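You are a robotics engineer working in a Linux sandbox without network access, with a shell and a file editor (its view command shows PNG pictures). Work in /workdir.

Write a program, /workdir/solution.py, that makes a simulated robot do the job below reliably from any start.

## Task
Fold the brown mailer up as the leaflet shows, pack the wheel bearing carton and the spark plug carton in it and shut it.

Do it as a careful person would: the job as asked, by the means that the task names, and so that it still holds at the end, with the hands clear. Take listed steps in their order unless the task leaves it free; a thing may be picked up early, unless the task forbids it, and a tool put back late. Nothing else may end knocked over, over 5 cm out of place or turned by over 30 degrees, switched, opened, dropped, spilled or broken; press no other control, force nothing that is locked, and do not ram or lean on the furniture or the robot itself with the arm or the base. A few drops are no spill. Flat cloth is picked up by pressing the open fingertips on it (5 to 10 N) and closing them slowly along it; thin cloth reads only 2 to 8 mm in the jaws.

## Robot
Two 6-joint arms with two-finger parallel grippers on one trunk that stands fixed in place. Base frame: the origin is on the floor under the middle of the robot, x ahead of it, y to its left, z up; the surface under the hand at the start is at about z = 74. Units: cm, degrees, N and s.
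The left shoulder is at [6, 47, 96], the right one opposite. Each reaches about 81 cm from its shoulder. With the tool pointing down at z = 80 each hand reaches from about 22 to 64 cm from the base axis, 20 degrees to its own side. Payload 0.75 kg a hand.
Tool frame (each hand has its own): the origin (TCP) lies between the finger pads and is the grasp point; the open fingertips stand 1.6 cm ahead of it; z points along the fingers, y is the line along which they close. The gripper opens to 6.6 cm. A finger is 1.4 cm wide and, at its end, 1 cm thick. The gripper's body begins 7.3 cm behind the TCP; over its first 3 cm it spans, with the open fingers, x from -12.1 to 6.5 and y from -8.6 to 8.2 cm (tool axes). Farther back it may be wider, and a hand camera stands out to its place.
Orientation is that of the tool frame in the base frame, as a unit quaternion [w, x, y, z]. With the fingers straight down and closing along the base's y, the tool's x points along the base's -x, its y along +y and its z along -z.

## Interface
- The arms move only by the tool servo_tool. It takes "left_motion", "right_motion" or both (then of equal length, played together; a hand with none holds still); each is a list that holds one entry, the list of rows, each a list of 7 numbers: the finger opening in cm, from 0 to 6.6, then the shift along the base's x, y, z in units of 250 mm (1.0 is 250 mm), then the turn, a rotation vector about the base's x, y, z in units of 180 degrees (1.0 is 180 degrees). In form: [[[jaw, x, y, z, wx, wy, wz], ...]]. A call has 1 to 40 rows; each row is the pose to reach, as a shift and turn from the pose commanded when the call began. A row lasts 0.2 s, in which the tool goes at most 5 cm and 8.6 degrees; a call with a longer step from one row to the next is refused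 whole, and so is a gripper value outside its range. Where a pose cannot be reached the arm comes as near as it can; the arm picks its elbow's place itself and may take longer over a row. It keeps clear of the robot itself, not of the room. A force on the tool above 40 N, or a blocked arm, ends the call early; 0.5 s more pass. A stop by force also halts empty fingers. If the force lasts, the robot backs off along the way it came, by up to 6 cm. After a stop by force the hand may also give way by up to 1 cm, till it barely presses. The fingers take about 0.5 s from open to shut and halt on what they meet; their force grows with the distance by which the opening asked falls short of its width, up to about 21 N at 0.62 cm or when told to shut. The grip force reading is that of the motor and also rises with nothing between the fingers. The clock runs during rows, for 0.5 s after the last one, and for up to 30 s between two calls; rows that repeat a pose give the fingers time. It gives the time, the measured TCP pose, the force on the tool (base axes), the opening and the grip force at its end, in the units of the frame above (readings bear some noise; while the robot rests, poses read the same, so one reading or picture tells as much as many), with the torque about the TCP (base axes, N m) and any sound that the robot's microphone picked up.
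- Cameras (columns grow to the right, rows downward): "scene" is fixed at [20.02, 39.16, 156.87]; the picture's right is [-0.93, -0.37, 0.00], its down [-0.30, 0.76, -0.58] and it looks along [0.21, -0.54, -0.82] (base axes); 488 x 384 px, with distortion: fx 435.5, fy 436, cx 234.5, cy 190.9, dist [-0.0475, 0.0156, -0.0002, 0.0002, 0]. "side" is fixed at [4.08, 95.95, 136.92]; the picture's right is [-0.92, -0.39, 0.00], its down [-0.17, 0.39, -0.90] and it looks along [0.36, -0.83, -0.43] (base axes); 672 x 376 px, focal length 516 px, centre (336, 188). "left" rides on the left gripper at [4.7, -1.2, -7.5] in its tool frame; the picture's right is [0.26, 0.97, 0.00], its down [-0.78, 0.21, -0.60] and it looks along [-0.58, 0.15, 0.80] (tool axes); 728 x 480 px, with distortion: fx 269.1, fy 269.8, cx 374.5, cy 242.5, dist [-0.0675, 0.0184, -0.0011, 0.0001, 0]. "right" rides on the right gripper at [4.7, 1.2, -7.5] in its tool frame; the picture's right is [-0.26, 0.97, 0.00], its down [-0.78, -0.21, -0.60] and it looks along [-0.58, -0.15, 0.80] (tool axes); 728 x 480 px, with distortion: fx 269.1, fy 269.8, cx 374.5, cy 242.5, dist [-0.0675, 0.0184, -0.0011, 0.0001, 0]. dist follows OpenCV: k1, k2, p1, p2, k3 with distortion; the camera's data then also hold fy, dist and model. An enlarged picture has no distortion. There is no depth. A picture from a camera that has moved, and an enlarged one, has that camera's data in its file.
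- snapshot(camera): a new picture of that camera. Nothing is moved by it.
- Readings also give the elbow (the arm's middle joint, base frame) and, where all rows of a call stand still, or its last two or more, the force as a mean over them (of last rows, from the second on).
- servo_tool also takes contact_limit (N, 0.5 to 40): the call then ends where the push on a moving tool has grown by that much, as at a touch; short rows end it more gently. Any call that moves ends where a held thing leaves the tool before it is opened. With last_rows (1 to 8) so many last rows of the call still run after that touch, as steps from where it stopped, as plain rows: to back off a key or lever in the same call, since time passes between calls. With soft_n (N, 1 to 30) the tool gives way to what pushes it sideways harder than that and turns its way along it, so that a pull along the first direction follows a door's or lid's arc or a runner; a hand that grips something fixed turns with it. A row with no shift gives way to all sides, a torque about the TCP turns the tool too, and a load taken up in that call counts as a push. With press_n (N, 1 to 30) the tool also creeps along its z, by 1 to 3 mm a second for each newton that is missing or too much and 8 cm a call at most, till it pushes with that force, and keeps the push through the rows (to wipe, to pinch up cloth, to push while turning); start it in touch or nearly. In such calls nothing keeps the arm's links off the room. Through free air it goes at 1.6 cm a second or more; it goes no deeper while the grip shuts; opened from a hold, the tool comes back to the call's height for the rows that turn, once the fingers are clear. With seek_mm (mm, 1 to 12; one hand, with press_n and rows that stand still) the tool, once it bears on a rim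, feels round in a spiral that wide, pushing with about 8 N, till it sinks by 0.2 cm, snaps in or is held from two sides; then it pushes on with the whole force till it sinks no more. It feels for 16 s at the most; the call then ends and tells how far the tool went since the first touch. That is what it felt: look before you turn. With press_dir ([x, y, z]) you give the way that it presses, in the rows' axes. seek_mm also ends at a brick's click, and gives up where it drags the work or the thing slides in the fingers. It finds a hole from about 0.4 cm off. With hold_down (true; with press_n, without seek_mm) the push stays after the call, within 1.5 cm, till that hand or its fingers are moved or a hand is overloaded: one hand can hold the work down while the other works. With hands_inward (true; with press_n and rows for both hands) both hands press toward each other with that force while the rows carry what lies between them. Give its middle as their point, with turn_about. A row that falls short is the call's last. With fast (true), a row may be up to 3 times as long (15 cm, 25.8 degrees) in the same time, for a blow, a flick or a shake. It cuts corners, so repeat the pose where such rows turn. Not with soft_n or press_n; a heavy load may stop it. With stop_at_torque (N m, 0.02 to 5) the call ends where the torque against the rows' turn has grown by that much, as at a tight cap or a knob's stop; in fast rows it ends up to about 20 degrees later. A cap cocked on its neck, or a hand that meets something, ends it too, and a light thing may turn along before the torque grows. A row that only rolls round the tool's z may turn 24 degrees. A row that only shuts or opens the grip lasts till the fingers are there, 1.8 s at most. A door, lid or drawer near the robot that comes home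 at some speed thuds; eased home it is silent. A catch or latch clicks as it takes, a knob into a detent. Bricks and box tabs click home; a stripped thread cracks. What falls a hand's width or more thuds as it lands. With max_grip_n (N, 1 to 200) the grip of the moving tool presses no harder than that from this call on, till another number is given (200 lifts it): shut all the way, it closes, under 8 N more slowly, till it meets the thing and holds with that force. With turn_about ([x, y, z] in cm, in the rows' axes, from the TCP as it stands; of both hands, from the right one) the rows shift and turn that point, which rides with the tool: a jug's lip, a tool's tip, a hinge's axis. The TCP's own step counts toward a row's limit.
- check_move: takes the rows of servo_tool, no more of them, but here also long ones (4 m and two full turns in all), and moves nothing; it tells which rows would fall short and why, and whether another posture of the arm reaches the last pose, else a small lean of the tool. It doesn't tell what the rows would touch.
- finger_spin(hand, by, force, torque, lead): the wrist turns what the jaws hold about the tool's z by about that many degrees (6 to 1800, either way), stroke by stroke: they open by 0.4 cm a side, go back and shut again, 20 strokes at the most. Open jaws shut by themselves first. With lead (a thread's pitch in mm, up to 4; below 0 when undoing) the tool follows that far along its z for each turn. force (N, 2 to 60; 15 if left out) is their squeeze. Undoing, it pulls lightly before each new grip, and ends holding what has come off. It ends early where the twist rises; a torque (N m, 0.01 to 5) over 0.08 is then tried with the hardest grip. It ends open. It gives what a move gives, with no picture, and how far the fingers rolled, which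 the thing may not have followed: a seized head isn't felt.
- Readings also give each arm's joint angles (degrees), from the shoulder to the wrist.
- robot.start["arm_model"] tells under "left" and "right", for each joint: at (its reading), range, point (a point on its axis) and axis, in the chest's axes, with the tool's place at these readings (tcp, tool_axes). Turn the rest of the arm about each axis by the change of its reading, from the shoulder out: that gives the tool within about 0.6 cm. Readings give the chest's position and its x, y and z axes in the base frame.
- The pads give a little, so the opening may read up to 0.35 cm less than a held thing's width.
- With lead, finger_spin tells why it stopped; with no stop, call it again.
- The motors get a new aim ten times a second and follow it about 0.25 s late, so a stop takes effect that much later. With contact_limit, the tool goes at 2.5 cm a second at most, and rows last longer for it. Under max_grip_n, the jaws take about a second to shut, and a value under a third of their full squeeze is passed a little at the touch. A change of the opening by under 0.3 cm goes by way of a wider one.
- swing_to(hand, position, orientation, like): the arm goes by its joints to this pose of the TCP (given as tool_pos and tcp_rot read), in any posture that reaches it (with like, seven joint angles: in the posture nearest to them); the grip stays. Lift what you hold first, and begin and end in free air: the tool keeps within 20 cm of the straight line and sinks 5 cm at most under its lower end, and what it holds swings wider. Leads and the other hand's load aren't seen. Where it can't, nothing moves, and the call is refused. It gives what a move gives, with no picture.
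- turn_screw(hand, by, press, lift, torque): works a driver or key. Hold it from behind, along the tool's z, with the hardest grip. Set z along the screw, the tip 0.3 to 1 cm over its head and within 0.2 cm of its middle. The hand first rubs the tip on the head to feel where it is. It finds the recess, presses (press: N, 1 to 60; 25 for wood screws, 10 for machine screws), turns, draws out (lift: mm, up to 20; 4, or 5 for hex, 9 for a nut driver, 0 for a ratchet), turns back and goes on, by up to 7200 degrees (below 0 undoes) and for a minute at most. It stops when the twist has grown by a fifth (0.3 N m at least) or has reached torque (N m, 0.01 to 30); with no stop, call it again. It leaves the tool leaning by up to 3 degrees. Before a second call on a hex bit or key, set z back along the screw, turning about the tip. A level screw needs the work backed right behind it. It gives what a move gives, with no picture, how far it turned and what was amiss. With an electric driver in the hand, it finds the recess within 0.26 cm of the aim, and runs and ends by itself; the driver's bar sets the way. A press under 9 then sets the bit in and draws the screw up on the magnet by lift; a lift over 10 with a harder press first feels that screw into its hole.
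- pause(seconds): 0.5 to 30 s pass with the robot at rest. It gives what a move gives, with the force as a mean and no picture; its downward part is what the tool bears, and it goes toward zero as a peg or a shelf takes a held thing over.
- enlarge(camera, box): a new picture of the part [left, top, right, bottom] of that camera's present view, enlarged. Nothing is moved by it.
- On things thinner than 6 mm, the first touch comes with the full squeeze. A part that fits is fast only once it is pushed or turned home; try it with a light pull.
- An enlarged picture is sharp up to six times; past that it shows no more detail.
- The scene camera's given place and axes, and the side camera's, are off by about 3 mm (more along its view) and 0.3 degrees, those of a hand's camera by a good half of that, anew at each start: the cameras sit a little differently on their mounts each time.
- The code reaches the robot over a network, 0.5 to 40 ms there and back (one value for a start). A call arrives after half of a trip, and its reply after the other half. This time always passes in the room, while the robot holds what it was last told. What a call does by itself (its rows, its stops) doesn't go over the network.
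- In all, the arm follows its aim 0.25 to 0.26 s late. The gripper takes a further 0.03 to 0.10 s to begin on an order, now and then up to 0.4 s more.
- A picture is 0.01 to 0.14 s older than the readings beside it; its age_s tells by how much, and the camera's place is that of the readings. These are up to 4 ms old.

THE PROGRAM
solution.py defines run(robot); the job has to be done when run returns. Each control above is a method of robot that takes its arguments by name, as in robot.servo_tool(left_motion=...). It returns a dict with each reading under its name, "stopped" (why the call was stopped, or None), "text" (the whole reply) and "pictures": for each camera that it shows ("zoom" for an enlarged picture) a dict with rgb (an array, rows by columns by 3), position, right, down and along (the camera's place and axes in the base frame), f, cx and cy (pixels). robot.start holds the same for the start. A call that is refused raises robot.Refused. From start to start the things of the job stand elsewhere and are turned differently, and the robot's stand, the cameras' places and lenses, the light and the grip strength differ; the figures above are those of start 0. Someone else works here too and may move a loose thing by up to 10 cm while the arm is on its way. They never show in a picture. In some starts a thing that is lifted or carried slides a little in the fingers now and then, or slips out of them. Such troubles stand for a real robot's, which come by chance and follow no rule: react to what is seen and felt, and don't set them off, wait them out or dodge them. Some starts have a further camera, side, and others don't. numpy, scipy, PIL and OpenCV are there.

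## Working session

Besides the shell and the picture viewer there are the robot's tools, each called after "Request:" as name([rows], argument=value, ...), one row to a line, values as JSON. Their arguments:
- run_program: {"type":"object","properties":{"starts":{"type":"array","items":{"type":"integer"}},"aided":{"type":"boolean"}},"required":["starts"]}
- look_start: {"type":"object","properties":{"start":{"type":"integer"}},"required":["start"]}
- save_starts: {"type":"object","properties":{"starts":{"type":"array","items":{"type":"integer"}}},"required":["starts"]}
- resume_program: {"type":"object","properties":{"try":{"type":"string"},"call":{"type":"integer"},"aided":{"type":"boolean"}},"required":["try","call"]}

Start 0 reads:
t: 0.0
left_tool_pos: [28.46, 5.93, 107.3]
left_tcp_rot: [-0.003, 0.001, 1.0, 0.006]
left_force: [-1.1, 0.6, 0.3]
left_torque: [0.0, -0.02, -0.03]
left_opening: 6.61
left_finger_force: 0.0
left_joint angles: [61.4, 24.3, 0.0, 53.4, 0.0, 103.1, 61.2]
left_elbow: [14.45, 31.26, 120.75]
right_tool_pos: [38.66, -24.82, 98.63]
right_tcp_rot: [-0.003, -0.002, 1.0, -0.004]
right_force: [0.2, -1.5, -0.6]
right_torque: [0.06, -0.02, 0.0]
right_opening: 6.59
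right_finger_force: 0.0
right_joint angles: [34.3, 8.4, 0.0, 93.4, -0.1, 78.6, 34.0]
right_elbow: [14.62, -40.87, 124.85]
chest position: [-0.0, 0.0, 96.0]
chest axes: [[1.0, 0.0, 0.0], [0.0, 1.0, 0.0], [0.0, 0.0, 1.0]]
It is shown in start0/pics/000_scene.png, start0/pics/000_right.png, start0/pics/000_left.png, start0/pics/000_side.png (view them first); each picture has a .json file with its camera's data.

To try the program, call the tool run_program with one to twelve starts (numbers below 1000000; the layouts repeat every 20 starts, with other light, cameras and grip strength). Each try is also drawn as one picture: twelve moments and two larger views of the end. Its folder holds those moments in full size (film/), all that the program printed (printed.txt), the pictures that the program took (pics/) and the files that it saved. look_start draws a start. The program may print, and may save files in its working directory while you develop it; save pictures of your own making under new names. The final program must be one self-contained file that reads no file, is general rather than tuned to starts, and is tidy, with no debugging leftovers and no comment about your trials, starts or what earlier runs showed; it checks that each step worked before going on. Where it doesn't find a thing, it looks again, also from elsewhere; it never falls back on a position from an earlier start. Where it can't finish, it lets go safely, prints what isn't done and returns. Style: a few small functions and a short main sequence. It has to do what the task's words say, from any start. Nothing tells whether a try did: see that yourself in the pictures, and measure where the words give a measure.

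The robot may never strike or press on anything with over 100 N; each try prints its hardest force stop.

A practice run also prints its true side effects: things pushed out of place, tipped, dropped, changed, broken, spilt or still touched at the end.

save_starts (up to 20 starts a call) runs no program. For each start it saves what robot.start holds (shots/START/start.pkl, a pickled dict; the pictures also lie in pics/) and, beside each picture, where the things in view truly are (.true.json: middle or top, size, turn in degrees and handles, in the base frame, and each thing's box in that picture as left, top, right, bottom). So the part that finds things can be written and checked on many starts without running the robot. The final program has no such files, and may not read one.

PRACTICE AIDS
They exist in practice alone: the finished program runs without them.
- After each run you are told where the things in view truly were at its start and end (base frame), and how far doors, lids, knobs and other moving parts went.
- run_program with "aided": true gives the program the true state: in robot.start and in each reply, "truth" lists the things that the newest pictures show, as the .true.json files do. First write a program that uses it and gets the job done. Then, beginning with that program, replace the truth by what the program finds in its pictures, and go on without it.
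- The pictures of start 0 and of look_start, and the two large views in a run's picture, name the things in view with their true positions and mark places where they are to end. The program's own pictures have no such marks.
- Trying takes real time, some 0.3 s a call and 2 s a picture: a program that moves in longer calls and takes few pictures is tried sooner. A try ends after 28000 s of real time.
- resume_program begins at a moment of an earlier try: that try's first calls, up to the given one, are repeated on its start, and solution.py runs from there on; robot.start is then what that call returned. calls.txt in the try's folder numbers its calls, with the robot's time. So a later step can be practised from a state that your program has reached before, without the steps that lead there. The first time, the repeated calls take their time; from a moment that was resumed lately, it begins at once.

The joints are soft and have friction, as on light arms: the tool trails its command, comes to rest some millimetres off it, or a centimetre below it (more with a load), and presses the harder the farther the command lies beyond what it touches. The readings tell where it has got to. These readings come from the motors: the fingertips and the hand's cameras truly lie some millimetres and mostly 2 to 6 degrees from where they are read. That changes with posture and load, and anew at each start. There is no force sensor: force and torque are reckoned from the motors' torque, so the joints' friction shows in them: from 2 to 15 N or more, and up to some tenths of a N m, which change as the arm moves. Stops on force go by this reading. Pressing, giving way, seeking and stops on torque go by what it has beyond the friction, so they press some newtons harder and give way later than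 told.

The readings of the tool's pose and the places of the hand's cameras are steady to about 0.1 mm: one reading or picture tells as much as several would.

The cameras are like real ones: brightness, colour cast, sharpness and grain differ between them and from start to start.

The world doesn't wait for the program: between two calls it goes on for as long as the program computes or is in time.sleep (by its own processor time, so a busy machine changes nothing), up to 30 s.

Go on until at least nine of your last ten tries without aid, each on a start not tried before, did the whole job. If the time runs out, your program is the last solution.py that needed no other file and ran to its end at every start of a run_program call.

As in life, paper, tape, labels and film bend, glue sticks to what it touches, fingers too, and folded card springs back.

```bash
cd /workdir; ls -laR . | head -50; cat start0/pics/*.json; nproc; free -g; python3 -V
```

```text
.:
total 16
drwxr-xr-x  4 agent agent 4096 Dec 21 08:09 .
drwxr-xr-x 22 root  root  4096 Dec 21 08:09 ..
drwxr-xr-x  2 agent agent 4096 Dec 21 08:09 pics
drwxr-xr-x  3 agent agent 4096 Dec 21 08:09 start0

./pics:
total 8
drwxr-xr-x 2 agent agent 4096 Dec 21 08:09 .
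drwxr-xr-x 4 agent agent 4096 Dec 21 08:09 ..

./start0:
total 12
drwxr-xr-x 3 agent agent 4096 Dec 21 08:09 .
drwxr-xr-x 4 agent agent 4096 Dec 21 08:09 ..
drwxr-xr-x 2 agent agent 4096 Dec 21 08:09 pics

./start0/pics:
total 1500
drwxr-xr-x 2 agent agent   4096 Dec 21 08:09 .
drwxr-xr-x 3 agent agent   4096 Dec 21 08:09 ..
-rw-r--r-- 1 agent agent    271 Jan  1  1970 000_left.json
-rw-r--r-- 1 agent agent 423253 Jan  1  1970 000_left.png
-rw-r--r-- 1 agent agent    274 Jan  1  1970 000_right.json
-rw-r--r-- 1 agent agent 431219 Jan  1  1970 000_right.png
-rw-r--r-- 1 agent agent    272 Jan  1  1970 000_scene.json
-rw-r--r-- 1 agent agent 274555 Jan  1  1970 000_scene.png
-rw-r--r-- 1 agent agent    196 Jan  1  1970 000_side.json
-rw-r--r-- 1 agent agent 368940 Jan  1  1970 000_side.png
{"position": [23.76, 4.53, 114.9], "right": [-0.2553, 0.9668, 0.0122], "down": [0.7796, 0.1984, 0.594], "along": [0.5719, 0.1611, -0.8044], "f": 269.1, "cx": 374.5, "cy": 242.5, "fy": 269.8, "dist": [-0.0675, 0.0184, -0.0011, 0.0001, 0], "model": "radial", "age_s": 0.03}{"position": [34.05, -23.58, 106.2], "right": [0.2512, 0.968, -0.0085], "down": [0.7801, -0.1972, 0.5937], "along": [0.573, -0.1558, -0.8046], "f": 269.1, "cx": 374.5, "cy": 242.5, "fy": 269.8, "dist": [-0.0675, 0.0184, -0.0011, 0.0001, 0], "model": "radial", "age_s": 0.05}{"position": [20.02, 39.16, 156.87], "right": [-0.9301, -0.3673, 0.0], "down": [-0.3, 0.7597, -0.577], "along": [0.2119, -0.5367, -0.8168], "f": 435.5, "cx": 234.5, "cy": 190.9, "fy": 436.0, "dist": [-0.0475, 0.0156, -0.0002, 0.0002, 0], "model": "radial", "age_s": 0.071}{"position": [4.08, 95.95, 136.92], "right": [-0.9187, -0.3949, 0.0], "down": [-0.1692, 0.3937, -0.9035], "along": [0.3568, -0.8301, -0.4286], "f": 516.5, "cx": 336.0, "cy": 188.0, "age_s":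 0.119}2
               total        used        free      shared  buff/cache   available
Mem:               3           0           3           0           0           3
Swap:              0           0           0
Python 3.13.15
```

View /workdir/start0/pics/000_scene.png

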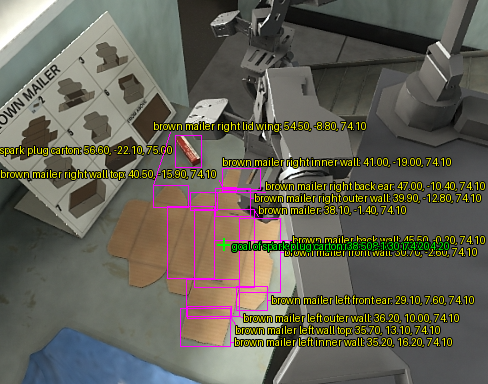

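View /workdir/start0/pics/000_right.png

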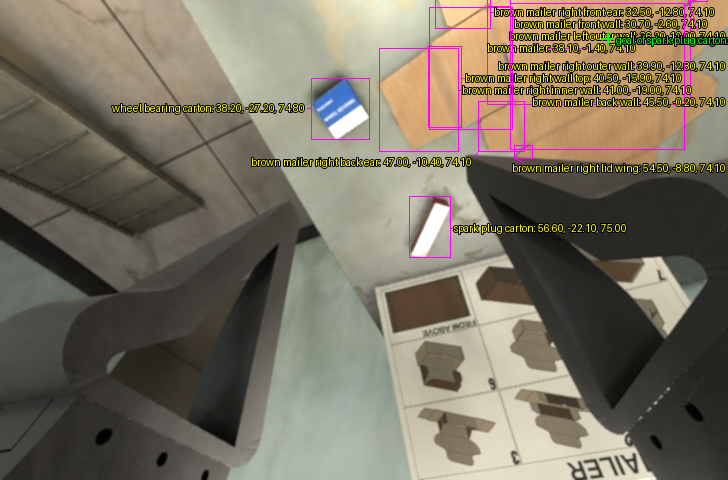

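View /workdir/start0/pics/000_left.png

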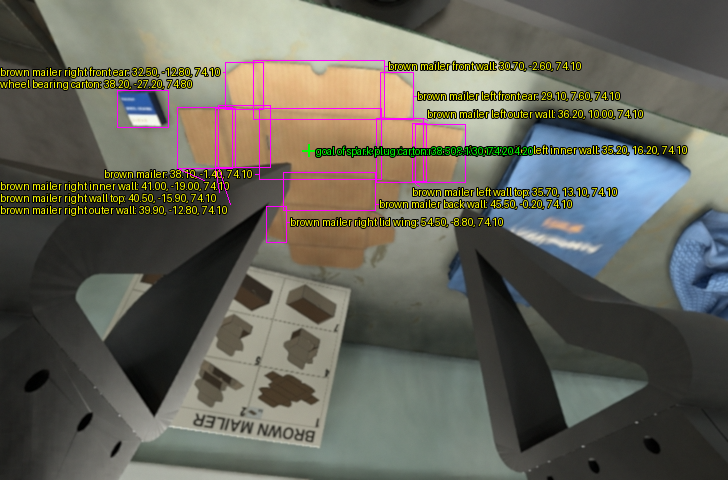

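View /workdir/start0/pics/000_side.png

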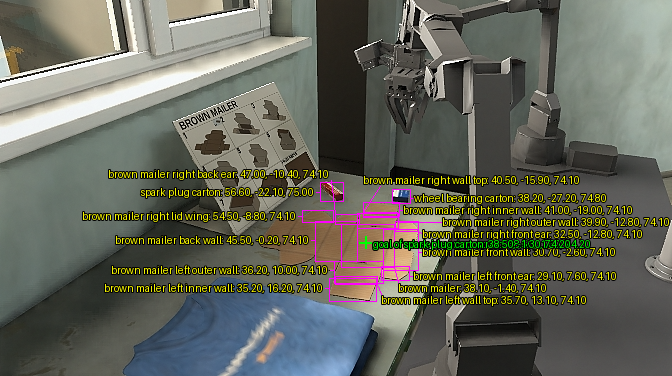

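Request:
save_starts(starts=[0,1,2,3,4,5,6,7,8,9,10,11,12,13,14,15,16,17,18,19])

```text
shots/0: start.pkl, pics/000_scene.true.json, pics/000_right.true.json, pics/000_left.true.json, pics/000_side.true.json
shots/1: start.pkl, pics/000_scene.true.json, pics/000_right.true.json, pics/000_left.true.json, pics/000_side.true.json
shots/2: start.pkl, pics/000_scene.true.json, pics/000_right.true.json, pics/000_left.true.json, pics/000_side.true.json
shots/3: start.pkl, pics/000_scene.true.json, pics/000_right.true.json, pics/000_left.true.json, pics/000_side.true.json
shots/4: start.pkl, pics/000_scene.true.json, pics/000_right.true.json, pics/000_left.true.json, pics/000_side.true.json
shots/5: start.pkl, pics/000_scene.true.json, pics/000_right.true.json, pics/000_left.true.json, pics/000_side.true.json
shots/6: start.pkl, pics/000_scene.true.json, pics/000_right.true.json, pics/000_left.true.json, pics/000_side.true.json
shots/7: start.pkl, pics/000_scene.true.json, pics/000_right.true.json, pics/000_left.true.json, pics/000_side.true.json
shots/8: start.pkl, pics/000_scene.true.json, pics/000_right.true.json, pics/000_left.true.json, pics/000_side.true.json
shots/9: start.pkl, pics/000_scene.true.json, pics/000_right.true.json, pics/000_left.true.json, pics/000_side.true.json
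shots/10: start.pkl, pics/000_scene.true.json, pics/000_right.true.json, pics/000_left.true.json, pics/000_side.true.json
shots/11: start.pkl, pics/000_scene.true.json, pics/000_right.true.json, pics/000_left.true.json, pics/000_side.true.json
shots/12: start.pkl, pics/000_scene.true.json, pics/000_right.true.json, pics/000_left.true.json, pics/000_side.true.json
shots/13: start.pkl, pics/000_scene.true.json, pics/000_right.true.json, pics/000_left.true.json, pics/000_side.true.json
shots/14: start.pkl, pics/000_scene.true.json, pics/000_right.true.json, pics/000_left.true.json, pics/000_side.true.json
shots/15: start.pkl, pics/000_scene.true.json, pics/000_right.true.json, pics/000_left.true.json, pics/000_side.true.json
shots/16: start.pkl, pics/000_scene.true.json, pics/000_right.true.json, pics/000_left.true.json, pics/000_side.true.json
shots/17: start.pkl, pics/000_scene.true.json, pics/000_right.true.json, pics/000_left.true.json, pics/000_side.true.json
shots/18: start.pkl, pics/000_scene.true.json, pics/000_right.true.json, pics/000_left.true.json, pics/000_side.true.json
shots/19: start.pkl, pics/000_scene.true.json, pics/000_right.true.json, pics/000_left.true.json, pics/000_side.true.json
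```

```bash
cd /workdir; ls shots/0 shots/0/pics; cat shots/0/pics/000_left.true.json; echo; python3 -c "
import pickle
d=pickle.load(open('shots/0/start.pkl','rb'))
for k,v in d.items():
    if k=='pictures':
        for c,p in v.items(): print(c,{a:(b if a!='rgb' else b.shape) for a,b in p.items()})
    else: print(k,v)
"; pip list 2>/dev/null
```

```text
shots/0:
pics
start.pkl

shots/0/pics:
000_left.json
000_left.png
000_left.true.json
000_right.json
000_right.png
000_right.true.json
000_scene.json
000_scene.png
000_scene.true.json
000_side.json
000_side.png
000_side.true.json
{"time_s": 0.0, "things": [{"name": "brown mailer", "centre": [38.1, -1.4, 74.1], "size": [17.1, 9.2, 0.2], "yaw": -81.0, "tilt": 0, "foot_top_z": [74.0, 74.2], "box": [259, 108, 381, 179]}, {"name": "wheel bearing carton", "centre": [38.2, -27.2, 74.8], "size": [4.3, 4.3, 1.6], "yaw": 102.0, "tilt": 0, "foot_top_z": [74.0, 75.6], "box": [117, 90, 168, 127]}, {"name": "brown mailer inside", "top": [38.5, -1.3, 74.2], "size": [13.2, 6.6], "yaw": -81.0}, {"name": "spark plug carton", "centre": [56.6, -22.1, 75.0], "size": [8.8, 2.2, 2.0], "yaw": -37.0, "tilt": 0, "foot_top_z": [74.0, 76.0]}, {"name": "brown mailer right inner wall", "centre": [41.0, -19.0, 74.1], "handles": [[41.3, -21.1, 74.1]], "moves": "turns", "axis": [-0.99, -0.16, 0.0], "pivot": [40.5, -16.2, 74.1], "now": -0.0, "shut_open": [90.0, 0.0], "box": [177, 107, 232, 168]}, {"name": "brown mailer right wall top", "centre": [40.5, -15.9, 74.1], "moves": "turns", "axis": [-0.99, -0.16, 0.0], "pivot": [40.4, -15.7, 74.1], "now": -0.0, "shut_open": [90.0, 0.0], "box": [215, 108, 235, 167]}, {"name": "brown mailer right outer wall", "centre": [39.9, -12.8, 74.1], "moves": "turns", "axis": [-0.99, -0.16, 0.0], "pivot": [39.5, -9.9, 74.1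], "now": -0.0, "shut_open": [90.0, 0.0], "box": [218, 105, 270, 167]}, {"name": "brown mailer right front ear", "centre": [32.5, -12.8, 74.1], "handles": [[33.1, -14.1, 74.1]], "moves": "turns", "axis": [-0.99, -0.16, 0.0], "pivot": [31.9, -10.9, 74.1], "now": -0.0, "shut_open": [90.0, 0.0], "box": [225, 62, 263, 109]}, {"name": "brown mailer right back ear", "centre": [47.0, -10.4, 74.1], "handles": [[46.9, -11.9, 74.1]], "moves": "turns", "axis": [-0.99, -0.16, 0.0], "pivot": [46.9, -8.4, 74.1], "now": 0.0, "shut_open": [90.0, 0.0]}, {"name": "brown mailer right lid wing", "centre": [54.5, -8.8, 74.1], "handles": [[55.7, -10.7, 74.1]], "moves": "turns", "axis": [-0.99, -0.16, 0.0], "pivot": [54.0, -6.6, 74.1], "now": 0.0, "shut_open": [90.0, 0.0], "box": [266, 206, 286, 242]}, {"name": "brown mailer left front ear", "centre": [29.1, 7.6, 74.1], "handles": [[29.3, 9.0, 74.1]], "moves": "turns", "axis": [0.99, 0.16, 0.0], "pivot": [29.2, 5.6, 74.1], "now": -0.0, "shut_open": [90.0, 0.0], "box": [380, 72, 413, 119]}, {"name": "brown mailer front wall", "centre": [30.7, -2.6, 74.1], "moves": "turns", "axis": [-0.16, 0.99, 0.0], "pivot": [33.5, -2.1, 74.1], "now": 0.0, "shut_open": [90.0, 0.0], "box": [253, 60, 384, 119]}, {"name": "brown mailer left outer wall", "centre": [36.2, 10.0, 74.1], "moves": "turns", "axis": [0.99, 0.16, 0.0], "pivot": [36.7, 7.1, 74.1], "now": -0.0, "shut_open": [90.0, 0.0], "box": [376, 118, 423, 182]}, {"name": "brown mailer left wall top", "centre": [35.7, 13.1, 74.1], "moves": "turns", "axis": [0.99, 0.16, 0.0], "pivot": [35.7, 12.9, 74.1], "now": -0.0, "shut_open": [90.0, 0.0], "box": [412, 123, 426, 181]}, {"name": "brown mailer back wall", "centre": [45.5, -0.2, 74.1], "moves": "turns", "axis": [0.16, -0.99, 0.0], "pivot": [42.6, -0.7, 74.1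], "now": -0.0, "shut_open": [90.0, 0.0], "box": [283, 172, 375, 210]}, {"name": "brown mailer left inner wall", "centre": [35.2, 16.2, 74.1], "handles": [[34.8, 18.3, 74.1]], "moves": "turns", "axis": [0.99, 0.16, 0.0], "pivot": [35.6, 13.4, 74.1], "now": -0.0, "shut_open": [90.0, 0.0], "box": [415, 124, 465, 182]}]}
stopped None
text t: 0.0
left_tool_pos: [28.46, 5.93, 107.3]
left_tcp_rot: [-0.003, 0.001, 1.0, 0.006]
left_force: [-1.1, 0.6, 0.3]
left_torque: [0.0, -0.02, -0.03]
left_opening: 6.61
left_finger_force: 0.0
left_joint angles: [61.4, 24.3, 0.0, 53.4, 0.0, 103.1, 61.2]
left_elbow: [14.45, 31.26, 120.75]
right_tool_pos: [38.66, -24.82, 98.63]
right_tcp_rot: [-0.003, -0.002, 1.0, -0.004]
right_force: [0.2, -1.5, -0.6]
right_torque: [0.06, -0.02, 0.0]
right_opening: 6.59
right_finger_force: 0.0
right_joint angles: [34.3, 8.4, 0.0, 93.4, -0.1, 78.6, 34.0]
right_elbow: [14.62, -40.87, 124.85]
chest position: [-0.0, 0.0, 96.0]
chest axes: [[1.0, 0.0, 0.0], [0.0, 1.0, 0.0], [0.0, 0.0, 1.0]]
t 0.0
left_tool_pos [28.46, 5.93, 107.3]
left_tcp_rot [-0.003, 0.001, 1.0, 0.006]
left_force [-1.1, 0.6, 0.3]
left_torque [0.0, -0.02, -0.03]
left_opening 6.61
left_finger_force 0.0
left_joint angles [61.4, 24.3, 0.0, 53.4, 0.0, 103.1, 61.2]
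left_elbow [14.45, 31.26, 120.75]
right_tool_pos [38.66, -24.82, 98.63]
right_tcp_rot [-0.003, -0.002, 1.0, -0.004]
right_force [0.2, -1.5, -0.6]
right_torque [0.06, -0.02, 0.0]
right_opening 6.59
right_finger_force 0.0
right_joint angles [34.3, 8.4, 0.0, 93.4, -0.1, 78.6, 34.0]
right_elbow [14.62, -40.87, 124.85]
chest position [-0.0, 0.0, 96.0]
chest axes [[1.0, 0.0, 0.0], [0.0, 1.0, 0.0], [0.0, 0.0, 1.0]]
scene {'position': array([ 20.02,  39.16, 156.87]), 'right': array([-0.9301, -0.3673,  0.    ]), 'down': array([-0.3   ,  0.7597, -0.577 ]), 'along': array([ 0.2119, -0.5367, -0.8168]), 'f': 435.5, 'cx': 234.5, 'cy': 190.9, 'fy': 436.0, 'dist': array([-0.0475,  0.0156, -0.0002,  0.0002,  0.    ]), 'model': 'radial', 'age_s': 0.071, 'rgb': (384, 488, 3)}
right {'position': array([ 34.05, -23.58, 106.2 ]), 'right': array([ 0.2512,  0.968 , -0.0085]), 'down': array([ 0.7801, -0.1972,  0.5937]), 'along': array([ 0.573 , -0.1558, -0.8046]), 'f': 269.1, 'cx': 374.5, 'cy': 242.5, 'fy': 269.8, 'dist': array([-0.0675,  0.0184, -0.0011,  0.0001,  0.    ]), 'model': 'radial', 'age_s': 0.05, 'rgb': (480, 728, 3)}
left {'position': array([ 23.76,   4.53, 114.9 ]), 'right': array([-0.2553,  0.9668,  0.0122]), 'down': array([0.7796, 0.1984, 0.594 ]), 'along': array([ 0.5719,  0.1611, -0.8044]), 'f': 269.1, 'cx': 374.5, 'cy': 242.5, 'fy': 269.8, 'dist': array([-0.0675,  0.0184, -0.0011,  0.0001,  0.    ]), 'model': 'radial', 'age_s': 0.03, 'rgb': (480, 728, 3)}
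side {'position': array([  4.08,  95.95, 136.92]), 'right': array([-0.9187, -0.3949,  0.    ]), 'down': array([-0.1692,  0.3937, -0.9035]), 'along': array([ 0.3568, -0.8301, -0.4286]), 'f': 516.5, 'cx': 336.0, 'cy': 188.0, 'age_s': 0.119, 'rgb': (376, 672, 3)}
arm_model {'left': {'at': [61.36, 24.29, 0.0, 53.41, 0.03, 103.08, 61.22], 'range': [[-175.0, 175.0], [-104.0, 70.0], [0.0, 0.0], [2.0, 178.0], [-175.0, 175.0], [-105.0, 126.0], [-175.0, 175.0]], 'point': [[6.0, 47.0, -4.8], [6.0, 47.0, 0.0], [6.0, 47.0, 0.0], [14.52, 31.41, 24.89], [23.89, 14.26, 29.15], [28.57, 5.68, 31.28], [28.5, 5.8, 20.81]], 'axis': [[0.0, 0.0, -1.0], [0.8776, 0.4794, 0.0], [0.0, 0.0, 0.0], [0.8776, 0.4794, 0.0], [-0.4684, 0.8575, -0.213], [0.8777, 0.4793, -0.0004], [0.0069, -0.0117, 0.9999]], 'slides': [False, False, False, False, False, False, False], 'tcp': [28.44, 5.92, 11.31], 'tool_axes': [[-1.0, 0.0016, 0.0061], [0.0017, 0.9999, 0.0117], [-0.0061, 0.0117, -0.9999]]}, 'right': {'at': [34.26, 8.44, 0.0, 93.44, -0.1, 78.63, 34.01], 'range': [[-175.0, 175.0], [-104.0, 70.0], [0.0, 0.0], [2.0, 178.0], [-175.0, 175.0], [-105.0, 126.0], [-175.0, 175.0]], 'point': [[6.0, -47.0, -4.81], [6.0, -47.0, 0.0], [6.0, -47.0, 0.0], [14.51, -41.21, 28.8], [30.69, -30.19, 24.68], [38.77, -24.68, 22.62], [38.71, -24.75, 12.15]], 'axis': [[0.0, 0.0, 1.0], [-0.5629, 0.8265, 0.0], [0.0, 0.0, 0.0], [-0.5629, 0.8265, 0.0], [0.8088, 0.5508, -0.2059], [-0.5632, 0.8263, -0.0018], [-0.0063, -0.0065, -1.0]], 'slides': [False, False, False, False, False, False, False], 'tcp': [38.66, -24.81, 2.65], 'tool_axes': [[-1.0, -0.0039, 0.0055], [-0.0039, 1.0, -0.0064], [-0.0055, -0.0065, -1.0]]}}
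```

```bash
cd /workdir; python3 -c "
import pickle, numpy as np, cv2
ims=[]
for s in range(20):
    d=pickle.load(open(f'shots/{s}/start.pkl','rb'))
    im=d['pictures']['scene']['rgb'][:,:,::-1].copy()
    im=cv2.resize(im,(488,384))
    cv2.putText(im,str(s),(10,30),0,1,(0,0,255),2)
    ims.append(im)
    print(s,list(d['pictures']),d['left_tool_pos'],d['right_tool_pos'],d['pictures']['scene']['position'],d['pictures']['scene']['rgb'].shape, d['pictures']['scene']['f'],d['pictures']['left']['rgb'].shape,d['pictures']['left']['f'], d['arm_model']['left']['point'][1],d['chest position'])
cv2.imwrite('pics/scenes_a.png',np.vstack([np.hstack(ims[i*4:i*4+4]) for i in range(3)]))
cv2.imwrite('pics/scenes_b.png',np.vstack([np.hstack(ims[i*4:i*4+4]) for i in range(3,5)]))
"
python3 -c "
import json,glob
for s in range(20):
    T={}
    for f in glob.glob(f'/workdir/shots/{s}/pics/*.true.json'):
        for t in json.load(open(f))['things']: T[t['name']]=t
    print(s,[(n,T[n].get('centre',T[n].get('top')),T[n].get('size'),T[n].get('yaw')) for n in T if 'pivot' not in T[n]])
"
```

```text
0 ['scene', 'right', 'left', 'side'] [28.46, 5.93, 107.3] [38.66, -24.82, 98.63] [ 20.02  39.16 156.87] (384, 488, 3) 435.5 (480, 728, 3) 269.1 [6.0, 47.0, 0.0] [-0.0, 0.0, 96.0]
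1 ['scene', 'right', 'left', 'side'] [28.63, 4.85, 107.36] [27.86, -75.84, 96.66] [ 33.5   58.77 141.49] (384, 488, 3) 431.6 (480, 728, 3) 269.1 [6.0, 47.0, 0.0] [-0.01, 0.01, 96.0]
2 ['scene', 'right', 'left', 'side'] [35.12, 4.34, 99.51] [42.15, -35.26, 104.1] [ -7.63 -91.09 219.72] (384, 488, 3) 502.3 (480, 728, 3) 269.1 [6.0, 47.0, 0.0] [-0.0, 0.01, 95.99]
3 ['scene', 'right', 'left', 'side'] [28.38, 6.04, 105.05] [40.64, -36.52, 103.31] [ 21.19  61.11 136.61] (384, 488, 3) 484.8 (480, 728, 3) 269.1 [6.0, 47.0, 0.0] [-0.01, 0.01, 95.99]
4 ['scene', 'right', 'left', 'side'] [33.43, 11.77, 101.17] [30.47, -18.09, 106.84] [ 28.71  66.55 134.11] (384, 488, 3) 469.8 (480, 728, 3) 269.1 [6.0, 47.0, 0.0] [0.01, -0.0, 96.0]
5 ['scene', 'right', 'left', 'side'] [33.74, 10.94, 105.06] [34.46, -23.69, 106.71] [ 17.99  68.87 139.93] (384, 488, 3) 502.3 (480, 728, 3) 269.1 [6.0, 47.0, 0.0] [0.01, 0.0, 95.98]
6 ['scene', 'right', 'left', 'side'] [28.97, 1.01, 104.22] [38.86, -38.9, 105.79] [  5.83 -48.52 158.33] (384, 488, 3) 478.5 (480, 728, 3) 269.1 [6.0, 47.0, 0.0] [-0.0, -0.02, 95.99]
7 ['scene', 'right', 'left', 'side'] [34.42, 8.29, 100.7] [36.82, -19.89, 102.16] [-16.85 118.93 182.85] (384, 488, 3) 502.3 (480, 728, 3) 269.1 [6.0, 47.0, 0.0] [-0.0, -0.01, 95.98]
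8 ['scene', 'right', 'left', 'side'] [35.26, 3.02, 97.7] [37.72, -31.96, 97.24] [-30.41 -92.83 207.18] (384, 488, 3) 502.3 (480, 728, 3) 269.1 [6.0, 47.0, 0.0] [-0.0, -0.01, 96.0]
9 ['scene', 'right', 'left', 'side'] [33.71, 10.97, 102.1] [41.15, -32.27, 99.56] [ 88.25  22.94 153.23] (384, 488, 3) 369.6 (480, 728, 3) 269.1 [6.0, 47.0, 0.0] [0.01, 0.01, 96.01]
10 ['scene', 'right', 'left', 'side'] [35.09, 4.23, 97.32] [37.37, -29.21, 107.05] [ 16.86  56.88 132.33] (384, 488, 3) 502.3 (480, 728, 3) 269.1 [6.0, 47.0, 0.0] [-0.01, 0.01, 96.0]
11 ['scene', 'right', 'left', 'side'] [33.77, 10.66, 104.16] [39.75, -26.72, 105.65] [ 29.63  59.64 149.06] (384, 488, 3) 440.1 (480, 728, 3) 269.1 [6.0, 47.0, 0.0] [0.0, 0.02, 96.0]
12 ['scene', 'right', 'left', 'side'] [34.23, 9.19, 97.14] [35.28, -22.47, 106.88] [  7.85 -74.7  131.84] (384, 488, 3) 502.3 (480, 728, 3) 269.1 [6.0, 47.0, 0.0] [0.01, -0.01, 96.0]
13 ['scene', 'right', 'left', 'side'] [27.91, 7.89, 106.64] [40.36, -31.64, 102.01] [ 78.09  48.76 135.87] (384, 488, 3) 424.6 (480, 728, 3) 269.1 [6.0, 47.0, 0.0] [-0.0, -0.02, 95.99]
14 ['scene', 'right', 'left', 'side'] [34.7, 6.96, 99.16] [40.99, -28.75, 102.84] [-18.79 -42.58 130.76] (384, 488, 3) 456.0 (480, 728, 3) 269.1 [6.0, 47.0, 0.0] [-0.01, -0.0, 95.99]
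15 ['scene', 'right', 'left', 'side'] [28.89, -1.98, 94.34] [29.23, -34.78, 101.24] [ 21.43  74.22 133.82] (384, 488, 3) 502.3 (480, 728, 3) 269.1 [6.0, 47.0, 0.0] [0.0, 0.0, 96.01]
16 ['scene', 'right', 'left', 'side'] [34.4, 8.43, 102.0] [44.47, -30.72, 97.52] [-30.44 -84.18 160.98] (384, 488, 3) 502.3 (480, 728, 3) 269.1 [6.0, 47.0, 0.0] [0.01, 0.02, 96.0]
17 ['scene', 'right', 'left', 'side'] [32.52, 14.07, 106.45] [36.93, -19.62, 98.63] [ 22.7   58.74 150.93] (384, 488, 3) 480.6 (480, 728, 3) 269.1 [6.0, 47.0, 0.0] [0.01, 0.01, 96.02]
18 ['scene', 'right', 'left', 'side'] [35.25, 3.44, 102.92] [44.29, -31.82, 98.88] [ 86.93  41.56 139.69] (384, 488, 3) 468.4 (480, 728, 3) 269.1 [6.0, 47.0, 0.0] [-0.0, 0.0, 96.0]
19 ['scene', 'right', 'left', 'side'] [28.2, 6.92, 105.08] [34.2, -24.05, 105.76] [ 18.62 -72.74 135.43] (384, 488, 3) 459.9 (480, 728, 3) 269.1 [6.0, 47.0, 0.0] [-0.0, 0.0, 96.0]
0 [('brown mailer', [38.1, -1.4, 74.1], [17.1, 9.2, 0.2], -81.0), ('wheel bearing carton', [38.2, -27.2, 74.8], [4.3, 4.3, 1.6], 102.0), ('brown mailer inside', [38.5, -1.3, 74.2], [13.2, 6.6], -81.0), ('spark plug carton', [56.6, -22.1, 75.0], [8.8, 2.2, 2.0], -37.0)]
1 [('brown mailer', [41.5, 6.9, 74.1], [17.1, 9.2, 0.2], -152.0), ('wheel bearing carton', [60.6, -27.1, 74.8], [4.3, 4.3, 1.6], 25.0), ('brown mailer inside', [41.7, 6.5, 74.2], [13.2, 6.6], -152.0), ('spark plug carton', [40.6, -32.6, 75.0], [8.8, 2.2, 2.0], 15.0)]
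2 [('brown mailer', [34.9, 1.5, 74.1], [17.1, 9.2, 0.2], -85.0), ('wheel bearing carton', [33.3, -32.8, 74.8], [4.3, 4.3, 1.6], 107.0), ('brown mailer inside', [35.3, 1.5, 74.2], [13.2, 6.6], -85.0), ('spark plug carton', [30.7, -24.1, 75.0], [8.8, 2.2, 2.0], -122.0)]
3 [('brown mailer', [34.2, -1.5, 74.1], [17.1, 9.2, 0.2], -103.0), ('wheel bearing carton', [55.1, -18.9, 74.8], [4.3, 4.3, 1.6], 70.0), ('brown mailer inside', [34.6, -1.6, 74.2], [13.2, 6.6], -103.0), ('spark plug carton', [28.1, -27.3, 75.0], [8.8, 2.2, 2.0], -139.0)]
4 [('brown mailer', [40.0, 5.6, 74.1], [17.1, 9.2, 0.2], 175.0), ('wheel bearing carton', [29.5, -22.6, 74.8], [4.3, 4.3, 1.6], -13.0), ('brown mailer inside', [39.9, 5.2, 74.2], [13.2, 6.6], 175.0), ('spark plug carton', [45.3, -25.4, 75.0], [8.8, 2.2, 2.0], -125.0)]
5 [('brown mailer', [37.2, 4.8, 74.1], [17.1, 9.2, 0.2], -66.0), ('wheel bearing carton', [26.5, -16.6, 74.8], [4.3, 4.3, 1.6], -164.0), ('brown mailer inside', [37.6, 4.9, 74.2], [13.2, 6.6], -66.0), ('spark plug carton', [43.1, -26.2, 75.0], [8.8, 2.2, 2.0], 171.0)]
6 [('brown mailer', [35.7, -1.7, 74.1], [17.1, 9.2, 0.2], -126.0), ('wheel bearing carton', [31.5, -27.4, 74.8], [4.3, 4.3, 1.6], 106.0), ('brown mailer inside', [36.1, -1.9, 74.2], [13.2, 6.6], -126.0), ('spark plug carton', [53.8, -23.6, 75.1], [8.8, 2.2, 2.0], 148.0)]
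7 [('brown mailer', [36.2, 5.3, 74.1], [17.1, 9.2, 0.2], -59.0), ('wheel bearing carton', [41.9, -13.5, 74.9], [4.3, 4.3, 1.6], 121.0), ('brown mailer inside', [36.6, 5.5, 74.2], [13.2, 6.6], -59.0), ('spark plug carton', [52.3, -23.1, 75.0], [8.8, 2.2, 2.0], -100.0)]
8 [('brown mailer', [35.2, -2.3, 74.1], [17.1, 9.2, 0.2], -73.0), ('wheel bearing carton', [42.4, -30.9, 74.8], [4.3, 4.3, 1.6], -26.0), ('brown mailer inside', [35.6, -2.1, 74.2], [13.2, 6.6], -73.0), ('spark plug carton', [29.7, -30.2, 75.0], [8.8, 2.2, 2.0], 134.0)]
9 [('brown mailer', [32.7, 4.7, 74.1], [17.1, 9.2, 0.2], -64.0), ('wheel bearing carton', [53.9, -20.9, 74.8], [4.3, 4.3, 1.6], -137.0), ('brown mailer inside', [33.0, 4.9, 74.2], [13.2, 6.6], -64.0), ('spark plug carton', [30.4, -25.4, 75.0], [8.8, 2.2, 2.0], 151.0)]
10 [('brown mailer', [36.8, 2.5, 74.1], [17.1, 9.2, 0.2], 112.0), ('wheel bearing carton', [51.7, -25.5, 74.8], [4.3, 4.3, 1.6], 101.0), ('brown mailer inside', [36.4, 2.4, 74.2], [13.2, 6.6], 112.0), ('spark plug carton', [45.1, -29.8, 75.0], [8.8, 2.2, 2.0], -110.0)]
11 [('brown mailer', [33.5, 6.5, 74.1], [17.1, 9.2, 0.2], -157.0), ('wheel bearing carton', [52.8, -19.2, 74.8], [4.3, 4.3, 1.6], -123.0), ('brown mailer inside', [33.6, 6.1, 74.2], [13.2, 6.6], -157.0), ('spark plug carton', [22.8, -23.7, 75.0], [8.8, 2.2, 2.0], -111.0)]
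12 [('brown mailer', [33.4, 6.1, 74.1], [17.1, 9.2, 0.2], -133.0), ('wheel bearing carton', [47.1, -28.4, 74.8], [4.3, 4.3, 1.6], -30.0), ('brown mailer inside', [33.7, 5.8, 74.2], [13.2, 6.6], -133.0), ('spark plug carton', [28.2, -21.7, 75.0], [8.8, 2.2, 2.0], 159.0)]
13 [('brown mailer', [36.0, 2.7, 74.1], [17.1, 9.2, 0.2], -107.0), ('wheel bearing carton', [29.5, -20.9, 74.8], [4.3, 4.3, 1.6], -135.0), ('brown mailer inside', [36.3, 2.6, 74.2], [13.2, 6.6], -107.0), ('spark plug carton', [46.1, -25.8, 75.0], [8.8, 2.2, 2.0], 113.0)]
14 [('brown mailer', [33.1, 4.8, 74.1], [17.1, 9.2, 0.2], -128.0), ('wheel bearing carton', [49.6, -16.5, 74.9], [4.3, 4.3, 1.6], -70.0), ('brown mailer inside', [33.4, 4.5, 74.2], [13.2, 6.6], -128.0), ('spark plug carton', [40.9, -24.7, 75.0], [8.8, 2.2, 2.0], 162.0)]
15 [('brown mailer', [36.1, -6.1, 74.1], [17.1, 9.2, 0.2], -117.0), ('wheel bearing carton', [37.3, -27.7, 74.8], [4.3, 4.3, 1.6], -66.0), ('brown mailer inside', [36.5, -6.3, 74.2], [13.2, 6.6], -117.0), ('spark plug carton', [24.8, -29.2, 75.0], [8.8, 2.2, 2.0], 75.0)]
16 [('brown mailer', [39.8, 0.0, 74.1], [17.1, 9.2, 0.2], 40.0), ('wheel bearing carton', [50.5, -17.5, 74.8], [4.3, 4.3, 1.6], 149.0), ('brown mailer inside', [39.6, 0.3, 74.2], [13.2, 6.6], 40.0), ('spark plug carton', [26.1, -23.6, 75.0], [8.8, 2.2, 2.0], -95.0)]
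17 [('brown mailer', [42.1, 11.3, 74.1], [17.1, 9.2, 0.2], -159.0), ('wheel bearing carton', [41.1, -21.5, 74.8], [4.3, 4.3, 1.6], -74.0), ('brown mailer inside', [42.3, 11.0, 74.2], [13.2, 6.6], -159.0), ('spark plug carton', [31.9, -21.0, 75.0], [8.8, 2.2, 2.0], -16.0)]
18 [('brown mailer', [33.3, -0.6, 74.1], [17.1, 9.2, 0.2], -94.0), ('wheel bearing carton', [47.2, -22.3, 74.8], [4.3, 4.3, 1.6], 144.0), ('brown mailer inside', [33.7, -0.6, 74.2], [13.2, 6.6], -94.0), ('spark plug carton', [37.2, -27.0, 75.0], [8.8, 2.2, 2.0], 60.0)]
19 [('brown mailer', [31.6, 7.1, 74.1], [17.1, 9.2, 0.2], -100.0), ('wheel bearing carton', [42.5, -21.5, 74.8], [4.3, 4.3, 1.6], -89.0), ('brown mailer inside', [32.0, 7.0, 74.2], [13.2, 6.6], -100.0), ('spark plug carton', [28.3, -24.4, 75.0], [8.8, 2.2, 2.0], 108.0)]
```

View /workdir/pics/scenes_a.png

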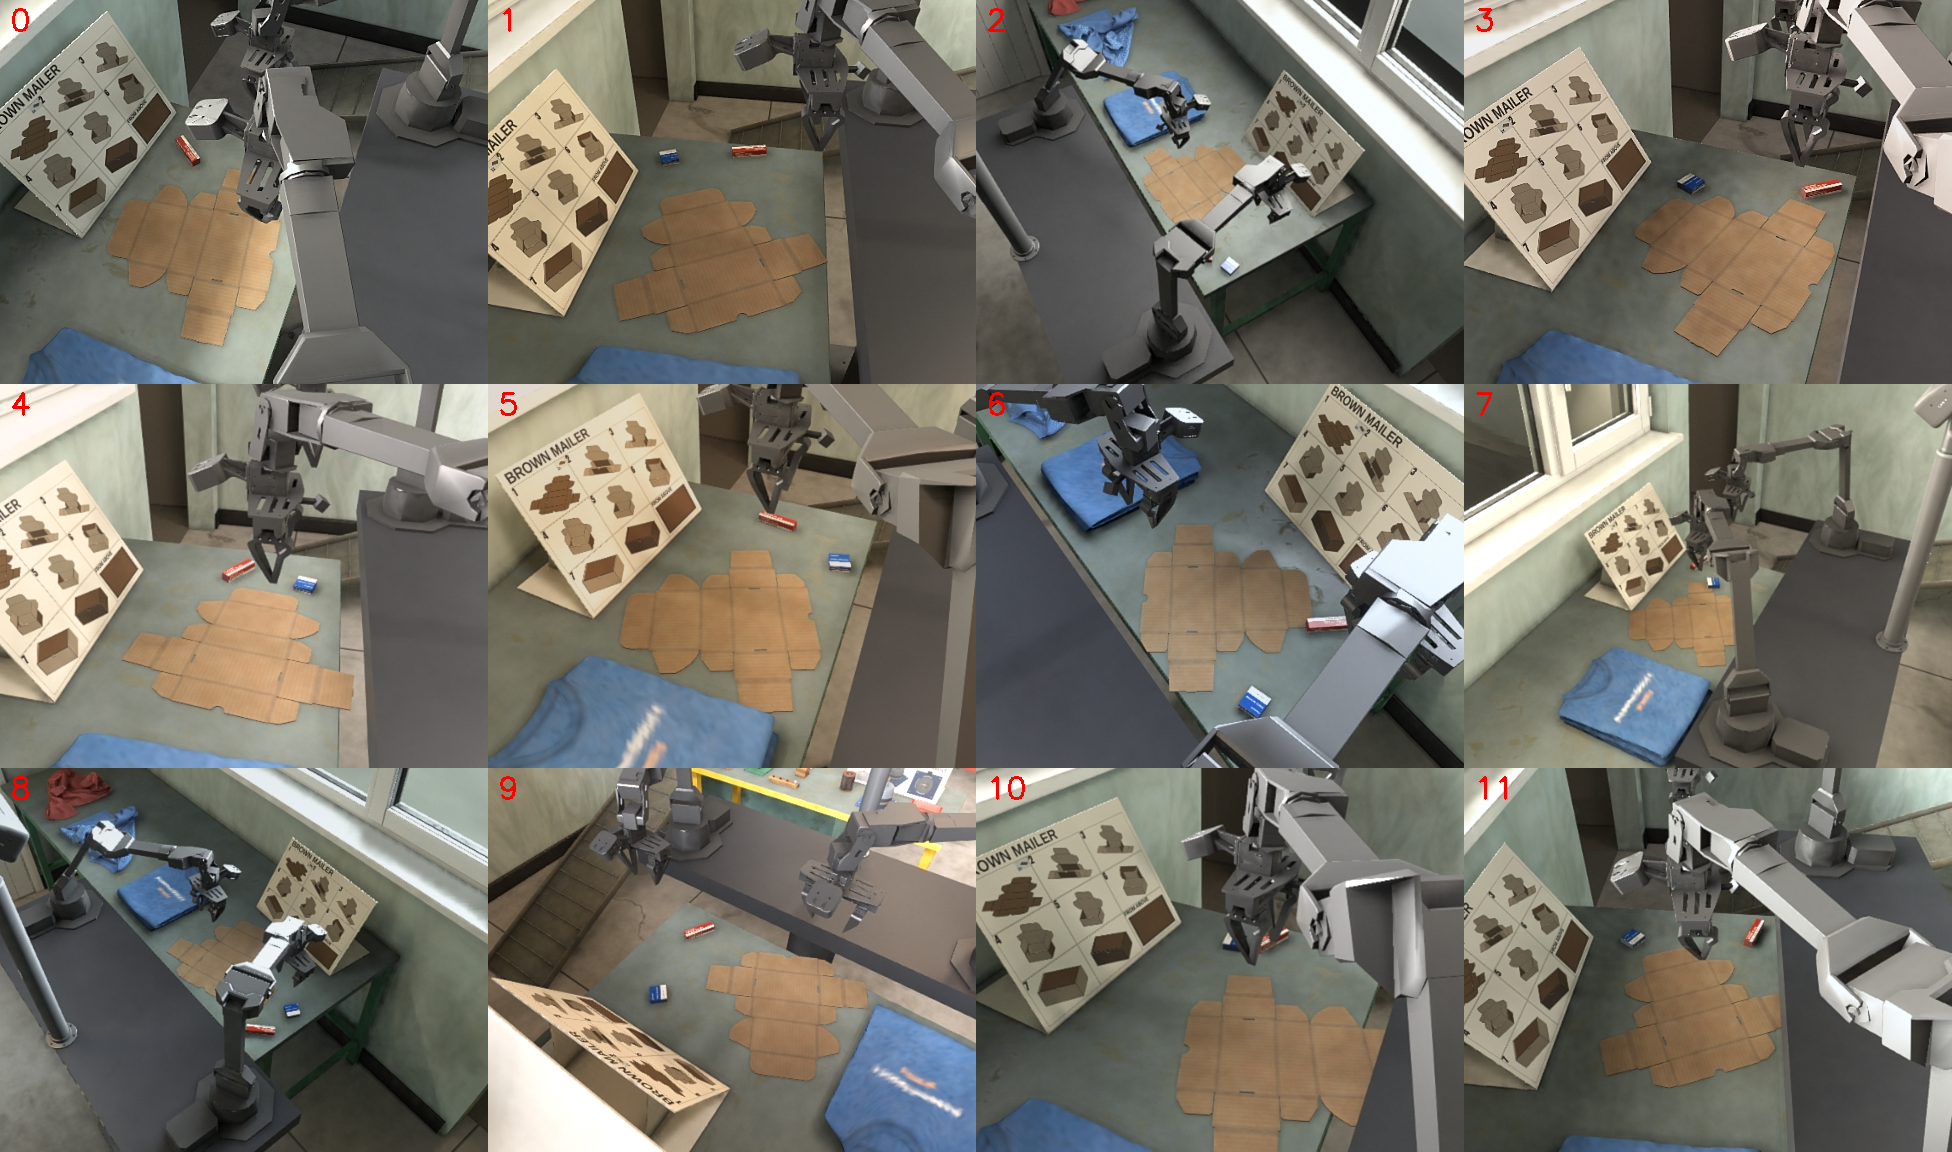

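View /workdir/pics/scenes_b.png

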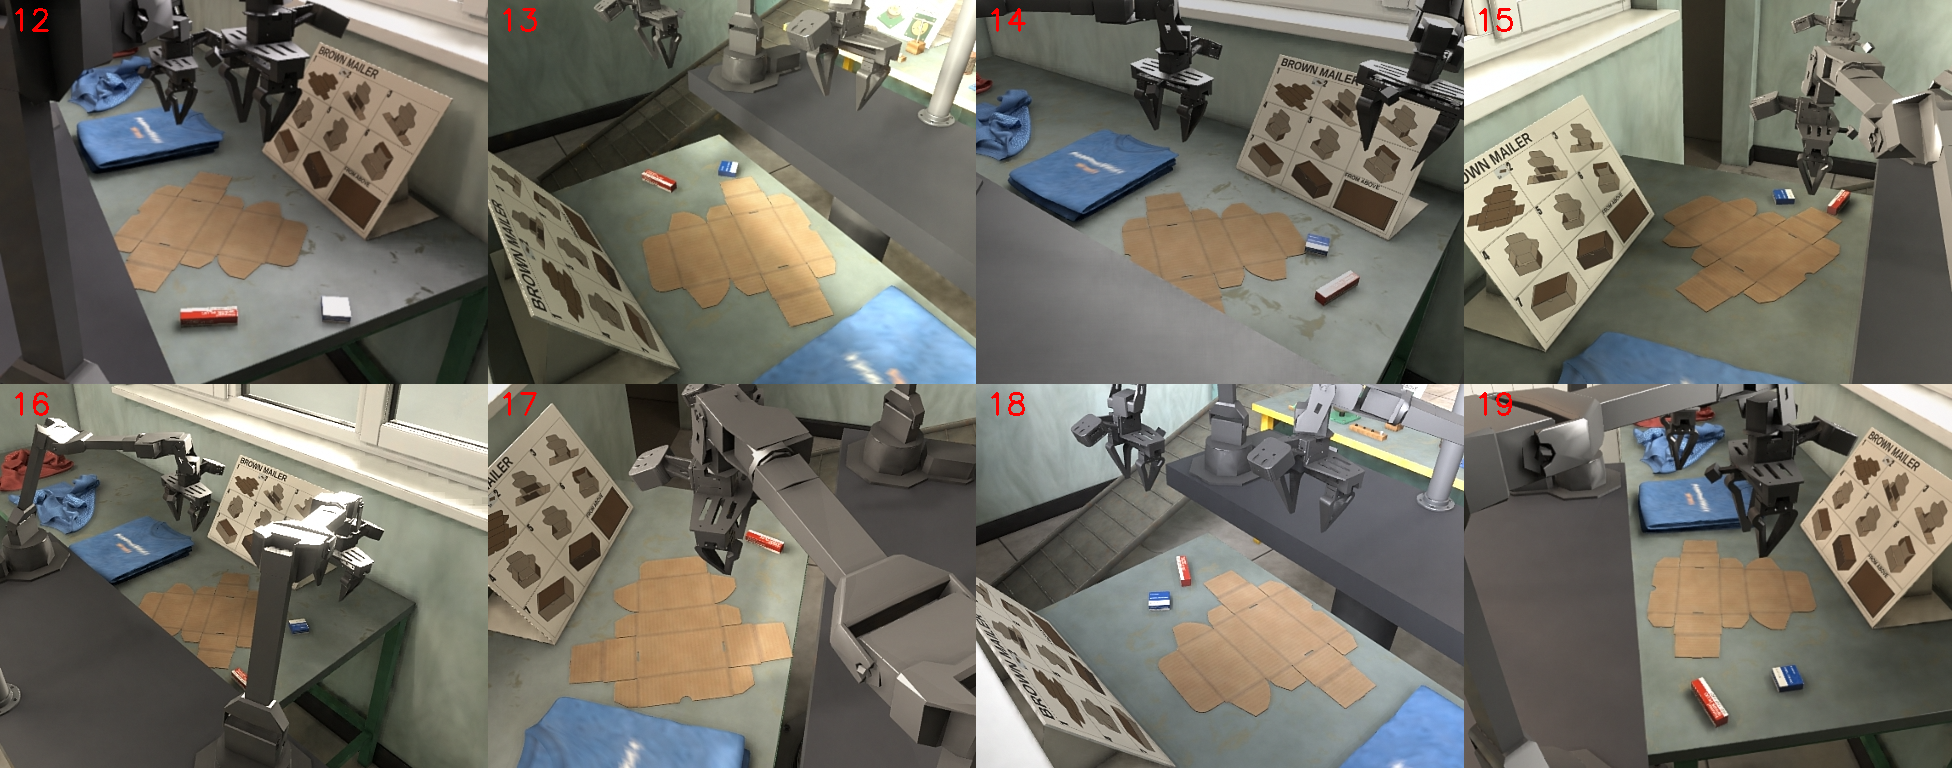

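```bash
cd /workdir; cat > solution.py <<'E'
import numpy as np, json, pickle
def run(robot):
    print([a for a in dir(robot) if not a.startswith('__')])
    print(json.dumps(robot.start.get('truth'),indent=0)[:100])
    pickle.dump(robot.start.get('truth'),open('truth.pkl','wb'))
    r=robot.enlarge(camera='scene',box=[0,50,220,240])
    print(r.keys())
    for b in ([20,80,100,140],[70,60,150,130],[110,45,180,110],[30,130,110,200],[80,110,150,170],[130,80,200,150],[50,170,130,235],[100,135,170,195],[140,100,215,160]):
        robot.enlarge(camera='scene',box=b)
    r=robot.enlarge(camera='scene',box=[120,150,350,340])
    r=robot.enlarge(camera='scene',box=[220,0,340,140])
    r=robot.servo_tool(left_motion=[[[0,0,0,0,0,0,0]]*4])
    print(r['text'], r.keys(), r['pictures'].keys())
    r=robot.enlarge(camera='scene',box=[220,0,340,140])
    r=robot.snapshot(camera='left')
    print(r['text'], r.keys(), r['pictures'].keys())
    r=robot.check_move(left_motion=[[[0,1,0,-0.5,0,0,0]]])
    print(r)
E
```

```text
(no output)
```

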